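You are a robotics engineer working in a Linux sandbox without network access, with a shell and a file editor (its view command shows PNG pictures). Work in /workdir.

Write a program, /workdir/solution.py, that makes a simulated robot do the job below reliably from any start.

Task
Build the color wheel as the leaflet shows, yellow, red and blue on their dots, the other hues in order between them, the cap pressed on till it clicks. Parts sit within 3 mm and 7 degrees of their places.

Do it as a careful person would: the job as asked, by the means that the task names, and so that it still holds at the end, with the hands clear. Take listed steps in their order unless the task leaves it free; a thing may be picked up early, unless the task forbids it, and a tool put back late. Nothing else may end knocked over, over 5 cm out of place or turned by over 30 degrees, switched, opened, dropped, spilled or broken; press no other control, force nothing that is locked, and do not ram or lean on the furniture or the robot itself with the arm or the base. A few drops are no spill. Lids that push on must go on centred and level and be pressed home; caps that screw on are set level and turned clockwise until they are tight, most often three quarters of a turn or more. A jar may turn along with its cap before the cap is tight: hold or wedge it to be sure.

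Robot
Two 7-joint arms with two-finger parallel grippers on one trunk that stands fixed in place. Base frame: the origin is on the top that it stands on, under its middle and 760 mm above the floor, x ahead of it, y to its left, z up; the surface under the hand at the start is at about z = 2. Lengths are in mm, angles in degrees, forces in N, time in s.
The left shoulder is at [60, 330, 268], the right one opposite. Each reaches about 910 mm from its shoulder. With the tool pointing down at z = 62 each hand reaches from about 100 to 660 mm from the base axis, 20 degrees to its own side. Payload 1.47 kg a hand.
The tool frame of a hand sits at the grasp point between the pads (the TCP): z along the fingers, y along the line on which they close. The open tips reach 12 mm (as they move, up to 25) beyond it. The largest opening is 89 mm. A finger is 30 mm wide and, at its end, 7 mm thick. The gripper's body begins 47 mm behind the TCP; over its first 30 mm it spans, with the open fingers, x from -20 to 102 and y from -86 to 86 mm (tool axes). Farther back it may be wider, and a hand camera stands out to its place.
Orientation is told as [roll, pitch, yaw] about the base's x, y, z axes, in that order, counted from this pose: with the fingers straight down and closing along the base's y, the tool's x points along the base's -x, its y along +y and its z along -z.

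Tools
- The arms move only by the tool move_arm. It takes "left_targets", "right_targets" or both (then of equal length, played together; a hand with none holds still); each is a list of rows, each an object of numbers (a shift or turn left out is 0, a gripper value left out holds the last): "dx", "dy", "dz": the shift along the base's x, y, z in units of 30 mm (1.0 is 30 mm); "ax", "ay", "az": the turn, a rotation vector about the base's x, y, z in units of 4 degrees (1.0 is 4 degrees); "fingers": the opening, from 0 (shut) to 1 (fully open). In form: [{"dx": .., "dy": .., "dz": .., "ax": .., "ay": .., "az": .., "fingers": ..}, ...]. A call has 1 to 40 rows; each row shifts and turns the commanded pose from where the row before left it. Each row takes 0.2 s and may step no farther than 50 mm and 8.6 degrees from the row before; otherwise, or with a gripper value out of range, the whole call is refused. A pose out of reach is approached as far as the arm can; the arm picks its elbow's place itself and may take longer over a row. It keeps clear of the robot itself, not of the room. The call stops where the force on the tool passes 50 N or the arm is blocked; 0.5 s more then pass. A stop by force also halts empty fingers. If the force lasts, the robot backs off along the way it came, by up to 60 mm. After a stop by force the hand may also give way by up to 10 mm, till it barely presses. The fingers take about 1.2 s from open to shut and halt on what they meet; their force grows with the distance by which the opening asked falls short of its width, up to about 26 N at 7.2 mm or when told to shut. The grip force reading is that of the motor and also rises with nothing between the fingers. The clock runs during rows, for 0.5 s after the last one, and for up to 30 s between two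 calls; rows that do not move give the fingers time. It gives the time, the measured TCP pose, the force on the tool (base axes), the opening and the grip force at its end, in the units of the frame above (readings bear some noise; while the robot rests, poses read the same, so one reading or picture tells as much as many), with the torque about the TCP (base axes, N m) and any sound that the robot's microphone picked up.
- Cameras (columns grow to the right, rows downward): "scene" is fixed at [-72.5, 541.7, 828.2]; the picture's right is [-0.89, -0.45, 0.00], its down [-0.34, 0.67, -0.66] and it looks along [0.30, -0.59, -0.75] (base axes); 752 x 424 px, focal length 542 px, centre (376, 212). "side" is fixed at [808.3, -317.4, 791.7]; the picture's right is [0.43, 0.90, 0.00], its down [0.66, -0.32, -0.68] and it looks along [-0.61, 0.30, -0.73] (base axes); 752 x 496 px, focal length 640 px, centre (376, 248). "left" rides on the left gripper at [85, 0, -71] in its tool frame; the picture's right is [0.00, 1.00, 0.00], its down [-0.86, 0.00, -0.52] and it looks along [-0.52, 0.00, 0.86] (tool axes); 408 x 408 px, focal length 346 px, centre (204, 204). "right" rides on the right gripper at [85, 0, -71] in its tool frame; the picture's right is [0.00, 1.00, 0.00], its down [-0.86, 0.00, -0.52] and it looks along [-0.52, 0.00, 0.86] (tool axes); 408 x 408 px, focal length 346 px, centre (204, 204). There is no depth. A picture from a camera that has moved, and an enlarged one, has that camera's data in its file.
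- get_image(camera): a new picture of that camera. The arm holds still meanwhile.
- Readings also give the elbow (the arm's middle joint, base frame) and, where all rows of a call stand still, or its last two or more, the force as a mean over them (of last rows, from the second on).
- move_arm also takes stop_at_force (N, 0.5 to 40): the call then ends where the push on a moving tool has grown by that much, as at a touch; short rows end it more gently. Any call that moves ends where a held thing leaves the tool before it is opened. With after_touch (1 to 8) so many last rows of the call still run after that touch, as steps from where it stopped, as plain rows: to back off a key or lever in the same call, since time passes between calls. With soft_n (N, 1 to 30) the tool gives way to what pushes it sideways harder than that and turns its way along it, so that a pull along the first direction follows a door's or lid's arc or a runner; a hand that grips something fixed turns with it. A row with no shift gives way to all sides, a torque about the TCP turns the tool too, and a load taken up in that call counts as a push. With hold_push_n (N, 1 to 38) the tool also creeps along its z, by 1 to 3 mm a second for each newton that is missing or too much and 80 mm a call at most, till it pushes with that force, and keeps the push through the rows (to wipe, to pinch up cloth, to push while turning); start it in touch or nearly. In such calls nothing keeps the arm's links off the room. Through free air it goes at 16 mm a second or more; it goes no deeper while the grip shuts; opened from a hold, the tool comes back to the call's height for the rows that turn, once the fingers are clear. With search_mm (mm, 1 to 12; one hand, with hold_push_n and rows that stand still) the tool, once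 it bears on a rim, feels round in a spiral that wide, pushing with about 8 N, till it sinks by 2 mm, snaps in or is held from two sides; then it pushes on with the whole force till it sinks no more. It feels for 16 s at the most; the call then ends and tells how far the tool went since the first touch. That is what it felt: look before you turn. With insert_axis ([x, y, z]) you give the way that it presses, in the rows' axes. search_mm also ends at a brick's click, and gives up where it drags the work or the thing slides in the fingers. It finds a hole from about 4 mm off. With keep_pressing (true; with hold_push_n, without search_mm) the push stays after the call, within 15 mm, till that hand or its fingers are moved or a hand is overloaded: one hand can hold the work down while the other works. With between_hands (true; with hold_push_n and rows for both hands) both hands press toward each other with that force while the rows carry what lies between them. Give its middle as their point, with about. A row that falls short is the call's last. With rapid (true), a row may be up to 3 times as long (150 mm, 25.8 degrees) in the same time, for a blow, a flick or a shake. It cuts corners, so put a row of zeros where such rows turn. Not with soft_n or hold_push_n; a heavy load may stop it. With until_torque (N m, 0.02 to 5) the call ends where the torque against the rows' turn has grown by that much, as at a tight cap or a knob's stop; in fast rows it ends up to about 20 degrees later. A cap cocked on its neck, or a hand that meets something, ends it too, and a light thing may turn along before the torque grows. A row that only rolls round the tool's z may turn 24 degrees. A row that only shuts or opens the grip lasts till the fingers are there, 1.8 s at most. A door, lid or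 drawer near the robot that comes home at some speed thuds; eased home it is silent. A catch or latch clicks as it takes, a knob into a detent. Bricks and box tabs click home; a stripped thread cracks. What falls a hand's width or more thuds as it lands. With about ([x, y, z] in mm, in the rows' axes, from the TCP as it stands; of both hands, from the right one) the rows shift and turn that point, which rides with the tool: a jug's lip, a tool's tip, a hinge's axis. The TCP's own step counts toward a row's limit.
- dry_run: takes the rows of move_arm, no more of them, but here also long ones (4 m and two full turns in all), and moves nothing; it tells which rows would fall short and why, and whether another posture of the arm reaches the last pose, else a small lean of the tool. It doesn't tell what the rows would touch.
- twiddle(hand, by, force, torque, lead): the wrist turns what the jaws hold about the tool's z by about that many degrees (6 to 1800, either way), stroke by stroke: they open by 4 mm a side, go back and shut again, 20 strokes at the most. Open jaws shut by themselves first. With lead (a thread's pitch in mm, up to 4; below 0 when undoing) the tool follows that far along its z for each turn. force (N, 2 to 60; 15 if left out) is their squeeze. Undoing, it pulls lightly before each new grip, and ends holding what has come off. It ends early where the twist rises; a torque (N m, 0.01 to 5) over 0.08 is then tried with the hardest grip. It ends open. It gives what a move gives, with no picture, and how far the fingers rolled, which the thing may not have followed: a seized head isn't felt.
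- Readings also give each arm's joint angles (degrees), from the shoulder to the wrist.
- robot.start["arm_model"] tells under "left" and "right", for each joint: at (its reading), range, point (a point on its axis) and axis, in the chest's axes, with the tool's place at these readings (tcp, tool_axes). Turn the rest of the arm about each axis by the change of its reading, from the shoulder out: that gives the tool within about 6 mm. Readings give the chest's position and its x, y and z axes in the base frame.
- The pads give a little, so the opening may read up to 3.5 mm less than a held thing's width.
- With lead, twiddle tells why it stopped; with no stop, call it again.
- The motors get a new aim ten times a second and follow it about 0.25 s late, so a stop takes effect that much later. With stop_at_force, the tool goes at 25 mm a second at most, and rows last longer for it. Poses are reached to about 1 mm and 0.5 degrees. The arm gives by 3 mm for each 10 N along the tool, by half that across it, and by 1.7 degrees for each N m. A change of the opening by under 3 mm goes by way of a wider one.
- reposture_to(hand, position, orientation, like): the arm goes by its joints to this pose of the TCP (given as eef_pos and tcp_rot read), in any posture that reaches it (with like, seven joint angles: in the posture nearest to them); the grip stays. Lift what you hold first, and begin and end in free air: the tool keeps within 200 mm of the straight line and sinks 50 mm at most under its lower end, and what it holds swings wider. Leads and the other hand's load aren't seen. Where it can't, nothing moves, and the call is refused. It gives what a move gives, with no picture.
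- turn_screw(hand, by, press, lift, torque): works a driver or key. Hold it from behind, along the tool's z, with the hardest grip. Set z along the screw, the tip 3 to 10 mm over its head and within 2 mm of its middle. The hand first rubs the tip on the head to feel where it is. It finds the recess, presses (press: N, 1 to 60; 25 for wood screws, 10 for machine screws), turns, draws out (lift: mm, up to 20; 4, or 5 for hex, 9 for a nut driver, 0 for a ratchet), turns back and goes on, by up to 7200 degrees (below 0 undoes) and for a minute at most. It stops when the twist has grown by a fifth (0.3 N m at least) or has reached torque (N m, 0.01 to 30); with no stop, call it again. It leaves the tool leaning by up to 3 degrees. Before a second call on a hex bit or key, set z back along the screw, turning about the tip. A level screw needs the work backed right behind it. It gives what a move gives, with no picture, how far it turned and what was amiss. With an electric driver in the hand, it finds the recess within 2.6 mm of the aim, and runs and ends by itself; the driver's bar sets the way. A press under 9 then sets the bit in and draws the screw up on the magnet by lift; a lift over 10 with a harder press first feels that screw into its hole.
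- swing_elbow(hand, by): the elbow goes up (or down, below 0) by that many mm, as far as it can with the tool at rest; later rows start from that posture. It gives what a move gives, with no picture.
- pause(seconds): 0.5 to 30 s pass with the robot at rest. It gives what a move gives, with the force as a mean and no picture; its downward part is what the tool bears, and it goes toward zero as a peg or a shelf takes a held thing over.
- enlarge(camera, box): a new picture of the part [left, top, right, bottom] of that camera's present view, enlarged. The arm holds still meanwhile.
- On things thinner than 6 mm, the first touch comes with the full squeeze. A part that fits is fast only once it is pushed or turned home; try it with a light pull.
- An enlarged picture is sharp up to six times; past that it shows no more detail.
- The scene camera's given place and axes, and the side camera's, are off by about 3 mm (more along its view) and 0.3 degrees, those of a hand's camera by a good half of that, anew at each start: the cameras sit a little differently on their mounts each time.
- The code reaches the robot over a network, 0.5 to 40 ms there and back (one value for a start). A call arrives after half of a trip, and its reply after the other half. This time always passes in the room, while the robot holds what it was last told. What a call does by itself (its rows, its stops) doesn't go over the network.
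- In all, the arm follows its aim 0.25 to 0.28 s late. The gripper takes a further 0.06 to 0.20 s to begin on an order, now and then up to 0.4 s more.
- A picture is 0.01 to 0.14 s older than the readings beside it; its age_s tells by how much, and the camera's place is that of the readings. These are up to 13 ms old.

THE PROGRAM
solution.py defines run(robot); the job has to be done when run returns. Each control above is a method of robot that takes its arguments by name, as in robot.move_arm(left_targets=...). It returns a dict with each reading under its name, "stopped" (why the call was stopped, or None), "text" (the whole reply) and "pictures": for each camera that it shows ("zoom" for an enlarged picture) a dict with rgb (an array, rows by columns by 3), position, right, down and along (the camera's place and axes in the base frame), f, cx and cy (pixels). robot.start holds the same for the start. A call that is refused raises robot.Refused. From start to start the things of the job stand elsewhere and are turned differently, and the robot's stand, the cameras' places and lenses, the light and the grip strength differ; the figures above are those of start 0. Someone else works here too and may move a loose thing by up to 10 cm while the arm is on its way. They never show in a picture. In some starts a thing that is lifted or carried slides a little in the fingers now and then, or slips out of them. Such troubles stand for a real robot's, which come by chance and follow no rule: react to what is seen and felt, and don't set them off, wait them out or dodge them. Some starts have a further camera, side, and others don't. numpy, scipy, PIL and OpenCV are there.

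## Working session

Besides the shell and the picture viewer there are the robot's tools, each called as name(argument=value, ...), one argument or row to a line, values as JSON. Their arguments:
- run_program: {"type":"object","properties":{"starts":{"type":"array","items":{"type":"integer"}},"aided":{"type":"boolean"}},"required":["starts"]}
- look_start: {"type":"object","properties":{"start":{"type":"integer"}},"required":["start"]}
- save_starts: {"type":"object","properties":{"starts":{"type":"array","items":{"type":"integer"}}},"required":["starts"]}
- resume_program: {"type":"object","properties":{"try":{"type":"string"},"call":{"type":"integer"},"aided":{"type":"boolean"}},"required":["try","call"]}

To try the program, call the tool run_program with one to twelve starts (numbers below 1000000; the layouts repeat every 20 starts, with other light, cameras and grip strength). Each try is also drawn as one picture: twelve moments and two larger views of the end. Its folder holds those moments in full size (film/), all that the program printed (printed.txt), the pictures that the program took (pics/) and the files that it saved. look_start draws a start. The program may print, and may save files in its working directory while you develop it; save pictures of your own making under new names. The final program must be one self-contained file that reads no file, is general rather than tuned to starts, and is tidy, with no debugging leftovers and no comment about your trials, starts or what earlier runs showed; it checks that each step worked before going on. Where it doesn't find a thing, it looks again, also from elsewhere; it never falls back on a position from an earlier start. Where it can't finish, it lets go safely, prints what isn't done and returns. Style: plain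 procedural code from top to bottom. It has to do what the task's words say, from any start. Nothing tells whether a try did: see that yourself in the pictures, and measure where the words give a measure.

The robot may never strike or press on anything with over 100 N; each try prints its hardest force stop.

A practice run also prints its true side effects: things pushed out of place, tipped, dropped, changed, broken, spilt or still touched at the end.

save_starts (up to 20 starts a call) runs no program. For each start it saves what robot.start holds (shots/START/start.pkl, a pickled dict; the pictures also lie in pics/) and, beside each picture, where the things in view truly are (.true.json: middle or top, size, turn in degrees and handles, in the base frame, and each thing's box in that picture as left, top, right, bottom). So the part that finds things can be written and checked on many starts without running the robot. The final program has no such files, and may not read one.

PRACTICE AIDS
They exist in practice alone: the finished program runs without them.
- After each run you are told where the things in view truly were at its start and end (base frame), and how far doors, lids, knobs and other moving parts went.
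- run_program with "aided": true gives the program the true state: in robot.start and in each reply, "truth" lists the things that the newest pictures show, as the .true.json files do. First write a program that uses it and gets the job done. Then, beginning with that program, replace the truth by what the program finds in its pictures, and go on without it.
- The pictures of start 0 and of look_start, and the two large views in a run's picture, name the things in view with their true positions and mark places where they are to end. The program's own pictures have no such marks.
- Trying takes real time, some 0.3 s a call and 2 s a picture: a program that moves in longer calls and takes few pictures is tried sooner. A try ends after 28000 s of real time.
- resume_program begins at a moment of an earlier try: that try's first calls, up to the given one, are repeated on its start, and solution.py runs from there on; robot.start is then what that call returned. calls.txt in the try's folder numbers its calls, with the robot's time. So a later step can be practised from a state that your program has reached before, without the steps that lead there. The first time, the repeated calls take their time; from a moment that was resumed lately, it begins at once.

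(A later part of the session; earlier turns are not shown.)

run_program(
  starts=[10,52,60,63,81,89,90,91,103,104,112,114],
  aided=true,
)

```text
start 10: the program ran to its end; ended at 172 s after 140 calls; force stops 0; side effects: none; picture: runs/029_start10/film.png
truly, at the start (base frame, mm): color wheel base middle [267.0, -90.0, 35.0], turned -90.0 degrees; yellow tile middle [267.0, 165.0, 23.0], turned -90.0 degrees; amber tile middle [325.0, 110.0, 21.0], turned -98.0 degrees; orange tile middle [209.0, 220.0, 23.0], turned 90.0 degrees; vermilion tile middle [325.0, 275.0, 21.0], turned -80.0 degrees; red tile middle [169.0, 96.0, 20.0], turned 67.0 degrees; magenta tile middle [325.0, 220.0, 21.0], turned -105.0 degrees; violet tile middle [209.0, 275.0, 23.0], turned -90.0 degrees; indigo tile middle [267.0, 220.0, 21.0], turned -98.0 degrees; blue tile middle [325.0, 165.0, 23.0], turned 80.0 degrees; teal tile middle [209.0, 165.0, 21.0], turned -80.0 degrees; green tile middle [267.0, 110.0, 23.0], turned 90.0 degrees; lime tile middle [267.0, 275.0, 21.0], turned 80.0 degrees; yellow center piece middle [265.0, -313.0, 23.0], turned -90.0 degrees; red center piece middle [323.0, -313.0, 23.0], turned -90.0 degrees; blue center piece middle [178.0, -266.0, 23.0], turned 107.0 degrees
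truly, at the end (base frame, mm): color wheel base middle [267.0, -90.0, 35.0], turned -90.0 degrees; yellow tile middle [267.0, 165.0, 23.0], turned -90.0 degrees; amber tile middle [325.0, 110.0, 21.0], turned -98.0 degrees; orange tile middle [209.0, 220.0, 23.0], turned 90.0 degrees; vermilion tile middle [325.0, 275.0, 21.0], turned -80.0 degrees; red tile middle [169.0, 96.0, 20.0], turned 67.0 degrees; magenta tile middle [325.0, 220.0, 21.0], turned -105.0 degrees; violet tile middle [209.0, 275.0, 23.0], turned -90.0 degrees; indigo tile middle [267.0, 220.0, 21.0], turned -98.0 degrees; blue tile middle [325.0, 165.0, 23.0], turned 80.0 degrees; teal tile middle [209.0, 165.0, 21.0], turned -80.0 degrees; green tile middle [267.0, 110.0, 23.0], turned 90.0 degrees; lime tile middle [267.0, 275.0, 21.0], turned 80.0 degrees; yellow center piece middle [265.0, -313.0, 23.0], turned -90.0 degrees; red center piece middle [323.0, -313.0, 23.0], turned -90.0 degrees; blue center piece middle [178.0, -266.0, 23.0], turned 107.0 degrees

start 52: the program ran to its end; ended at 172 s after 141 calls; force stops 0; side effects: none; picture: runs/029_start52/film.png
truly, at the start (base frame, mm): color wheel base middle [267.0, 2.0, 35.0], turned -90.0 degrees; yellow tile middle [267.0, 265.0, 23.0], turned -90.0 degrees; amber tile middle [325.0, 210.0, 21.0], turned -98.0 degrees; orange tile middle [209.0, 320.0, 23.0], turned 90.0 degrees; vermilion tile middle [325.0, 375.0, 21.0], turned -80.0 degrees; red tile middle [209.0, 210.0, 23.0], turned -105.0 degrees; magenta tile middle [325.0, 320.0, 21.0], turned -105.0 degrees; violet tile middle [165.0, 377.0, 18.0], turned -174.0 degrees; indigo tile middle [267.0, 320.0, 21.0], turned -98.0 degrees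; blue tile middle [325.0, 265.0, 23.0], turned 80.0 degrees; teal tile middle [209.0, 265.0, 21.0], turned -80.0 degrees; green tile middle [267.0, 210.0, 23.0], turned 90.0 degrees; lime tile middle [267.0, 375.0, 21.0], turned 80.0 degrees; yellow center piece middle [265.0, -213.0, 23.0], turned -90.0 degrees; red center piece middle [325.0, -148.0, 21.0], turned -79.0 degrees; blue center piece middle [207.0, -213.0, 23.0], turned -90.0 degrees
truly, at the end (base frame, mm): color wheel base middle [267.0, 2.0, 35.0], turned -90.0 degrees; yellow tile middle [267.0, 265.0, 23.0], turned -90.0 degrees; amber tile middle [325.0, 210.0, 21.0], turned -98.0 degrees; orange tile middle [209.0, 320.0, 23.0], turned 90.0 degrees; vermilion tile middle [325.0, 375.0, 21.0], turned -80.0 degrees; red tile middle [209.0, 210.0, 23.0], turned -105.0 degrees; magenta tile middle [325.0, 320.0, 21.0], turned -105.0 degrees; violet tile middle [165.0, 377.0, 18.0], turned -174.0 degrees; indigo tile middle [267.0, 320.0, 21.0], turned -98.0 degrees; blue tile middle [325.0, 265.0, 23.0], turned 80.0 degrees; teal tile middle [209.0, 265.0, 21.0], turned -80.0 degrees; green tile middle [267.0, 210.0, 23.0], turned 90.0 degrees; lime tile middle [267.0, 375.0, 21.0], turned 80.0 degrees; yellow center piece middle [265.0, -213.0, 23.0], turned -90.0 degrees; red center piece middle [325.0, -148.0, 21.0], turned -79.0 degrees; blue center piece middle [207.0, -213.0, 23.0], turned -90.0 degrees

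start 60: the program ran to its end; ended at 180 s after 143 calls; force stops 0; side effects: none; picture: runs/029_start60/film.png
truly, at the start (base frame, mm): color wheel base middle [222.0, -59.0, 34.0], turned 90.0 degrees; yellow tile middle [267.0, 165.0, 23.0], turned -90.0 degrees; amber tile middle [325.0, 111.0, 21.0], turned -98.0 degrees; orange tile middle [209.0, 220.0, 23.0], turned 90.0 degrees; vermilion tile middle [331.0, 318.0, 17.0], turned 116.0 degrees; red tile middle [190.0, 85.0, 23.0], turned -52.0 degrees; magenta tile middle [340.0, 219.0, 21.0], turned 173.0 degrees; violet tile middle [209.0, 275.0, 23.0], turned -90.0 degrees; indigo tile middle [267.0, 221.0, 21.0], turned -98.0 degrees; blue tile middle [325.0, 165.0, 23.0], turned 80.0 degrees; teal tile middle [209.0, 165.0, 21.0], turned -80.0 degrees; green tile middle [266.0, 73.0, 21.0], turned 126.0 degrees; lime tile middle [267.0, 275.0, 21.0], turned 80.0 degrees; yellow center piece middle [265.0, -313.0, 23.0], turned -90.0 degrees; red center piece middle [323.0, -313.0, 23.0], turned -90.0 degrees; blue center piece middle [202.0, -367.0, 23.0], turned 71.0 degrees
truly, at the end (base frame, mm): color wheel base middle [222.0, -59.0, 34.0], turned 90.0 degrees; yellow tile middle [267.0, 165.0, 23.0], turned -90.0 degrees; amber tile middle [325.0, 111.0, 21.0], turned -98.0 degrees; orange tile middle [209.0, 220.0, 23.0], turned 90.0 degrees; vermilion tile middle [331.0, 318.0, 17.0], turned 116.0 degrees; red tile middle [190.0, 85.0, 23.0], turned -52.0 degrees; magenta tile middle [340.0, 219.0, 21.0], turned 173.0 degrees; violet tile middle [209.0, 275.0, 23.0], turned -90.0 degrees; indigo tile middle [267.0, 221.0, 21.0], turned -98.0 degrees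; blue tile middle [325.0, 165.0, 23.0], turned 80.0 degrees; teal tile middle [209.0, 165.0, 21.0], turned -80.0 degrees; green tile middle [266.0, 73.0, 21.0], turned 126.0 degrees; lime tile middle [267.0, 275.0, 21.0], turned 80.0 degrees; yellow center piece middle [265.0, -313.0, 23.0], turned -90.0 degrees; red center piece middle [323.0, -313.0, 23.0], turned -90.0 degrees; blue center piece middle [202.0, -367.0, 23.0], turned 71.0 degrees

start 63: the program ran to its end; ended at 173 s after 140 calls; force stops 0; side effects: none; picture: runs/029_start63/film.png
truly, at the start (base frame, mm): color wheel base middle [267.0, 60.0, 35.0], turned -90.0 degrees; yellow tile middle [267.0, 315.0, 23.0], turned -90.0 degrees; amber tile middle [325.0, 260.0, 21.0], turned -98.0 degrees; orange tile middle [209.0, 370.0, 23.0], turned 90.0 degrees; vermilion tile middle [337.0, 445.0, 21.0], turned 172.0 degrees; red tile middle [163.0, 223.0, 17.0], turned -131.0 degrees; magenta tile middle [325.0, 370.0, 21.0], turned -105.0 degrees; violet tile middle [209.0, 425.0, 23.0], turned -90.0 degrees; indigo tile middle [267.0, 370.0, 21.0], turned -98.0 degrees; blue tile middle [325.0, 315.0, 23.0], turned 80.0 degrees; teal tile middle [202.0, 295.0, 21.0], turned 79.0 degrees; green tile middle [267.0, 260.0, 23.0], turned 90.0 degrees; lime tile middle [267.0, 456.0, 21.0], turned -138.0 degrees; yellow center piece middle [265.0, -163.0, 23.0], turned -90.0 degrees; red center piece middle [323.0, -163.0, 23.0], turned -90.0 degrees; blue center piece middle [207.0, -163.0, 23.0], turned -90.0 degrees
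truly, at the end (base frame, mm): color wheel base middle [267.0, 60.0, 35.0], turned -90.0 degrees; yellow tile middle [267.0, 315.0, 23.0], turned -90.0 degrees; amber tile middle [325.0, 260.0, 21.0], turned -98.0 degrees; orange tile middle [209.0, 370.0, 23.0], turned 90.0 degrees; vermilion tile middle [337.0, 445.0, 21.0], turned 172.0 degrees; red tile middle [163.0, 223.0, 17.0], turned -131.0 degrees; magenta tile middle [325.0, 370.0, 21.0], turned -105.0 degrees; violet tile middle [209.0, 425.0, 23.0], turned -90.0 degrees; indigo tile middle [267.0, 370.0, 21.0], turned -98.0 degrees; blue tile middle [325.0, 315.0, 23.0], turned 80.0 degrees; teal tile middle [202.0, 295.0, 21.0], turned 79.0 degrees; green tile middle [267.0, 260.0, 23.0], turned 90.0 degrees; lime tile middle [267.0, 456.0, 21.0], turned -138.0 degrees; yellow center piece middle [265.0, -163.0, 23.0], turned -90.0 degrees; red center piece middle [323.0, -163.0, 23.0], turned -90.0 degrees; blue center piece middle [207.0, -163.0, 23.0], turned -90.0 degrees

start 81: the program ran to its end; ended at 178 s after 140 calls; force stops 0; side effects: none; picture: runs/029_start81/film.png
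truly, at the start (base frame, mm): color wheel base middle [220.0, -19.0, 34.0], turned 102.0 degrees; yellow tile middle [267.0, 265.0, 23.0], turned -90.0 degrees; amber tile middle [325.0, 210.0, 21.0], turned -98.0 degrees; orange tile middle [209.0, 320.0, 23.0], turned 90.0 degrees; vermilion tile middle [336.0, 414.0, 19.0], turned 46.0 degrees; red tile middle [198.0, 207.0, 23.0], turned -109.0 degrees; magenta tile middle [333.0, 355.0, 21.0], turned -2.0 degrees; violet tile middle [198.0, 416.0, 20.0], turned -42.0 degrees; indigo tile middle [267.0, 320.0, 21.0], turned -98.0 degrees; blue tile middle [325.0, 265.0, 23.0], turned 80.0 degrees; teal tile middle [209.0, 265.0, 21.0], turned -80.0 degrees; green tile middle [264.0, 183.0, 23.0], turned -20.0 degrees; lime tile middle [267.0, 375.0, 21.0], turned 80.0 degrees; yellow center piece middle [265.0, -213.0, 23.0], turned -90.0 degrees; red center piece middle [323.0, -213.0, 23.0], turned -90.0 degrees; blue center piece middle [170.0, -232.0, 21.0], turned -47.0 degrees
truly, at the end (base frame, mm): color wheel base middle [220.0, -19.0, 34.0], turned 102.0 degrees; yellow tile middle [267.0, 265.0, 23.0], turned -90.0 degrees; amber tile middle [325.0, 210.0, 21.0], turned -98.0 degrees; orange tile middle [209.0, 320.0, 23.0], turned 90.0 degrees; vermilion tile middle [336.0, 414.0, 19.0], turned 46.0 degrees; red tile middle [198.0, 207.0, 23.0], turned -109.0 degrees; magenta tile middle [333.0, 355.0, 21.0], turned -2.0 degrees; violet tile middle [198.0, 416.0, 20.0], turned -42.0 degrees; indigo tile middle [267.0, 320.0, 21.0], turned -98.0 degrees; blue tile middle [325.0, 265.0, 23.0], turned 80.0 degrees; teal tile middle [209.0, 265.0, 21.0], turned -80.0 degrees; green tile middle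 [264.0, 183.0, 23.0], turned -20.0 degrees; lime tile middle [267.0, 375.0, 21.0], turned 80.0 degrees; yellow center piece middle [265.0, -213.0, 23.0], turned -90.0 degrees; red center piece middle [323.0, -213.0, 23.0], turned -90.0 degrees; blue center piece middle [170.0, -232.0, 21.0], turned -47.0 degrees

start 89: the program ran to its end; ended at 181 s after 141 calls; force stops 0; side effects: none; picture: runs/029_start89/film.png
truly, at the start (base frame, mm): color wheel base middle [240.0, -69.0, 34.0], turned -179.0 degrees; yellow tile middle [267.0, 165.0, 23.0], turned -90.0 degrees; amber tile middle [333.0, 95.0, 21.0], turned 25.0 degrees; orange tile middle [209.0, 220.0, 23.0], turned 90.0 degrees; vermilion tile middle [325.0, 275.0, 21.0], turned -80.0 degrees; red tile middle [209.0, 110.0, 23.0], turned -105.0 degrees; magenta tile middle [325.0, 220.0, 21.0], turned -105.0 degrees; violet tile middle [213.0, 294.0, 23.0], turned 175.0 degrees; indigo tile middle [267.0, 220.0, 21.0], turned -98.0 degrees; blue tile middle [325.0, 165.0, 23.0], turned 80.0 degrees; teal tile middle [209.0, 165.0, 21.0], turned -80.0 degrees; green tile middle [267.0, 110.0, 23.0], turned 90.0 degrees; lime tile middle [267.0, 275.0, 21.0], turned 80.0 degrees; yellow center piece middle [265.0, -290.0, 23.0], turned -94.0 degrees; red center piece middle [322.0, -294.0, 23.0], turned -94.0 degrees; blue center piece middle [179.0, -274.0, 23.0], turned -150.0 degrees
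truly, at the end (base frame, mm): color wheel base middle [240.0, -69.0, 34.0], turned -179.0 degrees; yellow tile middle [267.0, 165.0, 23.0], turned -90.0 degrees; amber tile middle [333.0, 95.0, 21.0], turned 25.0 degrees; orange tile middle [209.0, 220.0, 23.0], turned 90.0 degrees; vermilion tile middle [325.0, 275.0, 21.0], turned -80.0 degrees; red tile middle [209.0, 110.0, 23.0], turned -105.0 degrees; magenta tile middle [325.0, 220.0, 21.0], turned -105.0 degrees; violet tile middle [213.0, 294.0, 23.0], turned 175.0 degrees; indigo tile middle [267.0, 220.0, 21.0], turned -98.0 degrees; blue tile middle [325.0, 165.0, 23.0], turned 80.0 degrees; teal tile middle [209.0, 165.0, 21.0], turned -80.0 degrees; green tile middle [267.0, 110.0, 23.0], turned 90.0 degrees; lime tile middle [267.0, 275.0, 21.0], turned 80.0 degrees; yellow center piece middle [265.0, -290.0, 23.0], turned -94.0 degrees; red center piece middle [322.0, -294.0, 23.0], turned -94.0 degrees; blue center piece middle [179.0, -274.0, 23.0], turned -150.0 degrees

start 90: the program ran to its end; ended at 173 s after 143 calls; force stops 0; side effects: none; picture: runs/029_start90/film.png
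truly, at the start (base frame, mm): color wheel base middle [267.0, -90.0, 35.0], turned -90.0 degrees; yellow tile middle [267.0, 165.0, 23.0], turned -90.0 degrees; amber tile middle [325.0, 110.0, 21.0], turned -98.0 degrees; orange tile middle [209.0, 220.0, 23.0], turned 90.0 degrees; vermilion tile middle [325.0, 275.0, 21.0], turned -80.0 degrees; red tile middle [169.0, 96.0, 20.0], turned 67.0 degrees; magenta tile middle [325.0, 220.0, 21.0], turned -105.0 degrees; violet tile middle [209.0, 275.0, 23.0], turned -90.0 degrees; indigo tile middle [267.0, 220.0, 21.0], turned -98.0 degrees; blue tile middle [325.0, 165.0, 23.0], turned 80.0 degrees; teal tile middle [209.0, 165.0, 21.0], turned -80.0 degrees; green tile middle [267.0, 110.0, 23.0], turned 90.0 degrees; lime tile middle [267.0, 275.0, 21.0], turned 80.0 degrees; yellow center piece middle [265.0, -313.0, 23.0], turned -90.0 degrees; red center piece middle [323.0, -313.0, 23.0], turned -90.0 degrees; blue center piece middle [178.0, -266.0, 23.0], turned 107.0 degrees
truly, at the end (base frame, mm): color wheel base middle [267.0, -90.0, 35.0], turned -90.0 degrees; yellow tile middle [267.0, 165.0, 23.0], turned -90.0 degrees; amber tile middle [325.0, 110.0, 21.0], turned -98.0 degrees; orange tile middle [209.0, 220.0, 23.0], turned 90.0 degrees; vermilion tile middle [325.0, 275.0, 21.0], turned -80.0 degrees; red tile middle [169.0, 96.0, 20.0], turned 67.0 degrees; magenta tile middle [325.0, 220.0, 21.0], turned -105.0 degrees; violet tile middle [209.0, 275.0, 23.0], turned -90.0 degrees; indigo tile middle [267.0, 220.0, 21.0], turned -98.0 degrees; blue tile middle [325.0, 165.0, 23.0], turned 80.0 degrees; teal tile middle [209.0, 165.0, 21.0], turned -80.0 degrees; green tile middle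 [267.0, 110.0, 23.0], turned 90.0 degrees; lime tile middle [267.0, 275.0, 21.0], turned 80.0 degrees; yellow center piece middle [265.0, -313.0, 23.0], turned -90.0 degrees; red center piece middle [323.0, -313.0, 23.0], turned -90.0 degrees; blue center piece middle [178.0, -266.0, 23.0], turned 107.0 degrees

start 91: the program ran to its end; ended at 172 s after 141 calls; force stops 0; side effects: none; picture: runs/029_start91/film.png
truly, at the start (base frame, mm): color wheel base middle [235.0, -33.0, 35.0], turned -106.0 degrees; yellow tile middle [267.0, 215.0, 23.0], turned -90.0 degrees; amber tile middle [325.0, 160.0, 21.0], turned -98.0 degrees; orange tile middle [183.0, 270.0, 23.0], turned -15.0 degrees; vermilion tile middle [335.0, 366.0, 17.0], turned 144.0 degrees; red tile middle [211.0, 119.0, 19.0], turned -60.0 degrees; magenta tile middle [325.0, 270.0, 21.0], turned -105.0 degrees; violet tile middle [180.0, 365.0, 19.0], turned 161.0 degrees; indigo tile middle [267.0, 270.0, 21.0], turned -98.0 degrees; blue tile middle [325.0, 215.0, 23.0], turned 80.0 degrees; teal tile middle [209.0, 215.0, 21.0], turned -80.0 degrees; green tile middle [267.0, 160.0, 23.0], turned 90.0 degrees; lime tile middle [275.0, 344.0, 21.0], turned -94.0 degrees; yellow center piece middle [252.0, -250.0, 23.0], turned -95.0 degrees; red center piece middle [317.0, -242.0, 23.0], turned 67.0 degrees; blue center piece middle [173.0, -268.0, 23.0], turned 82.0 degrees
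truly, at the end (base frame, mm): color wheel base middle [235.0, -33.0, 35.0], turned -106.0 degrees; yellow tile middle [267.0, 215.0, 23.0], turned -90.0 degrees; amber tile middle [325.0, 160.0, 21.0], turned -98.0 degrees; orange tile middle [183.0, 270.0, 23.0], turned -15.0 degrees; vermilion tile middle [335.0, 366.0, 17.0], turned 144.0 degrees; red tile middle [211.0, 119.0, 19.0], turned -60.0 degrees; magenta tile middle [325.0, 270.0, 21.0], turned -105.0 degrees; violet tile middle [180.0, 365.0, 19.0], turned 161.0 degrees; indigo tile middle [267.0, 270.0, 21.0], turned -98.0 degrees; blue tile middle [325.0, 215.0, 23.0], turned 80.0 degrees; teal tile middle [209.0, 215.0, 21.0], turned -80.0 degrees; green tile middle [267.0, 160.0, 23.0], turned 90.0 degrees; lime tile middle [275.0, 344.0, 21.0], turned -94.0 degrees; yellow center piece middle [252.0, -250.0, 23.0], turned -95.0 degrees; red center piece middle [317.0, -242.0, 23.0], turned 67.0 degrees; blue center piece middle [173.0, -268.0, 23.0], turned 82.0 degrees

start 103: the program ran to its end; ended at 169 s after 140 calls; force stops 0; side effects: none; picture: runs/029_start103/film.png
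truly, at the start (base frame, mm): color wheel base middle [267.0, 60.0, 35.0], turned -90.0 degrees; yellow tile middle [267.0, 315.0, 23.0], turned -90.0 degrees; amber tile middle [325.0, 260.0, 21.0], turned -98.0 degrees; orange tile middle [209.0, 370.0, 23.0], turned 90.0 degrees; vermilion tile middle [337.0, 445.0, 21.0], turned 172.0 degrees; red tile middle [163.0, 223.0, 17.0], turned -131.0 degrees; magenta tile middle [325.0, 370.0, 21.0], turned -105.0 degrees; violet tile middle [209.0, 425.0, 23.0], turned -90.0 degrees; indigo tile middle [267.0, 370.0, 21.0], turned -98.0 degrees; blue tile middle [325.0, 315.0, 23.0], turned 80.0 degrees; teal tile middle [202.0, 295.0, 21.0], turned 79.0 degrees; green tile middle [267.0, 260.0, 23.0], turned 90.0 degrees; lime tile middle [267.0, 456.0, 21.0], turned -138.0 degrees; yellow center piece middle [265.0, -163.0, 23.0], turned -90.0 degrees; red center piece middle [323.0, -163.0, 23.0], turned -90.0 degrees; blue center piece middle [207.0, -163.0, 23.0], turned -90.0 degrees
truly, at the end (base frame, mm): color wheel base middle [267.0, 60.0, 35.0], turned -90.0 degrees; yellow tile middle [267.0, 315.0, 23.0], turned -90.0 degrees; amber tile middle [325.0, 260.0, 21.0], turned -98.0 degrees; orange tile middle [209.0, 370.0, 23.0], turned 90.0 degrees; vermilion tile middle [337.0, 445.0, 21.0], turned 172.0 degrees; red tile middle [163.0, 223.0, 17.0], turned -131.0 degrees; magenta tile middle [325.0, 370.0, 21.0], turned -105.0 degrees; violet tile middle [209.0, 425.0, 23.0], turned -90.0 degrees; indigo tile middle [267.0, 370.0, 21.0], turned -98.0 degrees; blue tile middle [325.0, 315.0, 23.0], turned 80.0 degrees; teal tile middle [202.0, 295.0, 21.0], turned 79.0 degrees; green tile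 middle [267.0, 260.0, 23.0], turned 90.0 degrees; lime tile middle [267.0, 456.0, 21.0], turned -138.0 degrees; yellow center piece middle [265.0, -163.0, 23.0], turned -90.0 degrees; red center piece middle [323.0, -163.0, 23.0], turned -90.0 degrees; blue center piece middle [207.0, -163.0, 23.0], turned -90.0 degrees

start 104: the program ran to its end; ended at 173 s after 141 calls; force stops 0; side effects: none; picture: runs/029_start104/film.png
truly, at the start (base frame, mm): color wheel base middle [266.0, -88.0, 35.0], turned -92.0 degrees; yellow tile middle [267.0, 165.0, 23.0], turned -90.0 degrees; amber tile middle [325.0, 110.0, 21.0], turned -98.0 degrees; orange tile middle [209.0, 220.0, 23.0], turned 90.0 degrees; vermilion tile middle [329.0, 295.0, 21.0], turned -5.0 degrees; red tile middle [216.0, 72.0, 20.0], turned -97.0 degrees; magenta tile middle [325.0, 220.0, 21.0], turned -105.0 degrees; violet tile middle [209.0, 275.0, 23.0], turned -90.0 degrees; indigo tile middle [267.0, 220.0, 21.0], turned -98.0 degrees; blue tile middle [325.0, 165.0, 23.0], turned 80.0 degrees; teal tile middle [209.0, 165.0, 21.0], turned -80.0 degrees; green tile middle [267.0, 110.0, 23.0], turned 90.0 degrees; lime tile middle [267.0, 314.0, 18.0], turned 139.0 degrees; yellow center piece middle [257.0, -354.0, 23.0], turned -88.0 degrees; red center piece middle [320.0, -307.0, 23.0], turned -93.0 degrees; blue center piece middle [191.0, -284.0, 23.0], turned -90.0 degrees
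truly, at the end (base frame, mm): color wheel base middle [266.0, -88.0, 35.0], turned -92.0 degrees; yellow tile middle [267.0, 165.0, 23.0], turned -90.0 degrees; amber tile middle [325.0, 110.0, 21.0], turned -98.0 degrees; orange tile middle [209.0, 220.0, 23.0], turned 90.0 degrees; vermilion tile middle [329.0, 295.0, 21.0], turned -5.0 degrees; red tile middle [216.0, 72.0, 20.0], turned -97.0 degrees; magenta tile middle [325.0, 220.0, 21.0], turned -105.0 degrees; violet tile middle [209.0, 275.0, 23.0], turned -90.0 degrees; indigo tile middle [267.0, 220.0, 21.0], turned -98.0 degrees; blue tile middle [325.0, 165.0, 23.0], turned 80.0 degrees; teal tile middle [209.0, 165.0, 21.0], turned -80.0 degrees; green tile middle [267.0, 110.0, 23.0], turned 90.0 degrees; lime tile middle [267.0, 314.0, 18.0], turned 139.0 degrees; yellow center piece middle [257.0, -354.0, 23.0], turned -88.0 degrees; red center piece middle [320.0, -307.0, 23.0], turned -93.0 degrees; blue center piece middle [191.0, -284.0, 23.0], turned -90.0 degrees

start 112: the program ran to its end; ended at 175 s after 141 calls; force stops 0; side effects: none; picture: runs/029_start112/film.png
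truly, at the start (base frame, mm): color wheel base middle [267.0, 2.0, 35.0], turned -90.0 degrees; yellow tile middle [267.0, 265.0, 23.0], turned -90.0 degrees; amber tile middle [325.0, 210.0, 21.0], turned -98.0 degrees; orange tile middle [209.0, 320.0, 23.0], turned 90.0 degrees; vermilion tile middle [325.0, 375.0, 21.0], turned -80.0 degrees; red tile middle [209.0, 210.0, 23.0], turned -105.0 degrees; magenta tile middle [325.0, 320.0, 21.0], turned -105.0 degrees; violet tile middle [165.0, 377.0, 18.0], turned -174.0 degrees; indigo tile middle [267.0, 320.0, 21.0], turned -98.0 degrees; blue tile middle [325.0, 265.0, 23.0], turned 80.0 degrees; teal tile middle [209.0, 265.0, 21.0], turned -80.0 degrees; green tile middle [267.0, 210.0, 23.0], turned 90.0 degrees; lime tile middle [267.0, 375.0, 21.0], turned 80.0 degrees; yellow center piece middle [265.0, -213.0, 23.0], turned -90.0 degrees; red center piece middle [325.0, -148.0, 21.0], turned -79.0 degrees; blue center piece middle [207.0, -213.0, 23.0], turned -90.0 degrees
truly, at the end (base frame, mm): color wheel base middle [267.0, 2.0, 35.0], turned -90.0 degrees; yellow tile middle [267.0, 265.0, 23.0], turned -90.0 degrees; amber tile middle [325.0, 210.0, 21.0], turned -98.0 degrees; orange tile middle [209.0, 320.0, 23.0], turned 90.0 degrees; vermilion tile middle [325.0, 375.0, 21.0], turned -80.0 degrees; red tile middle [209.0, 210.0, 23.0], turned -105.0 degrees; magenta tile middle [325.0, 320.0, 21.0], turned -105.0 degrees; violet tile middle [165.0, 377.0, 18.0], turned -174.0 degrees; indigo tile middle [267.0, 320.0, 21.0], turned -98.0 degrees; blue tile middle [325.0, 265.0, 23.0], turned 80.0 degrees; teal tile middle [209.0, 265.0, 21.0], turned -80.0 degrees; green tile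 middle [267.0, 210.0, 23.0], turned 90.0 degrees; lime tile middle [267.0, 375.0, 21.0], turned 80.0 degrees; yellow center piece middle [265.0, -213.0, 23.0], turned -90.0 degrees; red center piece middle [325.0, -148.0, 21.0], turned -79.0 degrees; blue center piece middle [207.0, -213.0, 23.0], turned -90.0 degrees

start 114: the program ran to its end; ended at 173 s after 141 calls; force stops 0; side effects: none; picture: runs/029_start114/film.png
truly, at the start (base frame, mm): color wheel base middle [220.0, -60.0, 34.0], turned 70.0 degrees; yellow tile middle [267.0, 165.0, 23.0], turned -90.0 degrees; amber tile middle [325.0, 111.0, 21.0], turned -98.0 degrees; orange tile middle [209.0, 220.0, 23.0], turned 90.0 degrees; vermilion tile middle [325.0, 275.0, 21.0], turned -80.0 degrees; red tile middle [209.0, 111.0, 23.0], turned -105.0 degrees; magenta tile middle [325.0, 221.0, 21.0], turned -105.0 degrees; violet tile middle [162.0, 280.0, 18.0], turned 104.0 degrees; indigo tile middle [267.0, 221.0, 21.0], turned -98.0 degrees; blue tile middle [325.0, 165.0, 23.0], turned 80.0 degrees; teal tile middle [209.0, 165.0, 21.0], turned -80.0 degrees; green tile middle [267.0, 110.0, 23.0], turned 90.0 degrees; lime tile middle [267.0, 316.0, 17.0], turned 118.0 degrees; yellow center piece middle [262.0, -274.0, 23.0], turned 92.0 degrees; red center piece middle [328.0, -240.0, 20.0], turned -92.0 degrees; blue center piece middle [170.0, -304.0, 21.0], turned 140.0 degrees
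truly, at the end (base frame, mm): color wheel base middle [220.0, -60.0, 34.0], turned 70.0 degrees; yellow tile middle [267.0, 165.0, 23.0], turned -90.0 degrees; amber tile middle [325.0, 111.0, 21.0], turned -98.0 degrees; orange tile middle [209.0, 220.0, 23.0], turned 90.0 degrees; vermilion tile middle [325.0, 275.0, 21.0], turned -80.0 degrees; red tile middle [209.0, 111.0, 23.0], turned -105.0 degrees; magenta tile middle [325.0, 221.0, 21.0], turned -105.0 degrees; violet tile middle [162.0, 280.0, 18.0], turned 104.0 degrees; indigo tile middle [267.0, 221.0, 21.0], turned -98.0 degrees; blue tile middle [325.0, 165.0, 23.0], turned 80.0 degrees; teal tile middle [209.0, 165.0, 21.0], turned -80.0 degrees; green tile middle [267.0, 110.0, 23.0], turned 90.0 degrees; lime tile middle [267.0, 316.0, 17.0], turned 118.0 degrees; yellow center piece middle [262.0, -274.0, 23.0], turned 92.0 degrees; red center piece middle [328.0, -240.0, 20.0], turned -92.0 degrees; blue center piece middle [170.0, -304.0, 21.0], turned 140.0 degrees
```

```bash
cd /workdir && ls && wc -l src/*.py dbg.py
```

```text
an.py
an2.py
build.py
calshape.py
dbg.py
dev.py
e1.py
e2.py
ed.py
geo.py
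kin.py
lg.sh
lg2.sh
lib0.py
lib1.py
mont.py
mont2.py
pics
runs
shots
solution.py
src
src_bak5
src_bak6
start0
sv.py
t1.py
t10.py
t11.py
t12.py
t13.py
t14.py
t15.py
t16.py
t17.py
t18.py
t19.py
t2.py
t20.py
t21.py
t22.py
t23.py
t24.py
t25.py
t26.py
t27.py
t28.py
t29.py
t3.py
t30.py
t31.py
t32.py
t33.py
t34.py
t35.py
t36.py
t37.py
t38.py
t39.py
t4.py
t40.py
t41.py
t42.py
t43.py
t44.py
t45.py
t5.py
t6.py
t7.py
t8.py
t9.py
v
x1.py
x2.py
x3.py
x4.py
x5.py
   56 src/p0_head.py
  116 src/p1_shapes.py
  207 src/p2_vision.py
  263 src/p3_find.py
  315 src/p4_arm.py
  170 src/p5_table.py
  149 src/p6_plan.py
  293 src/p7_job.py
   70 dbg.py
 1639 total
```

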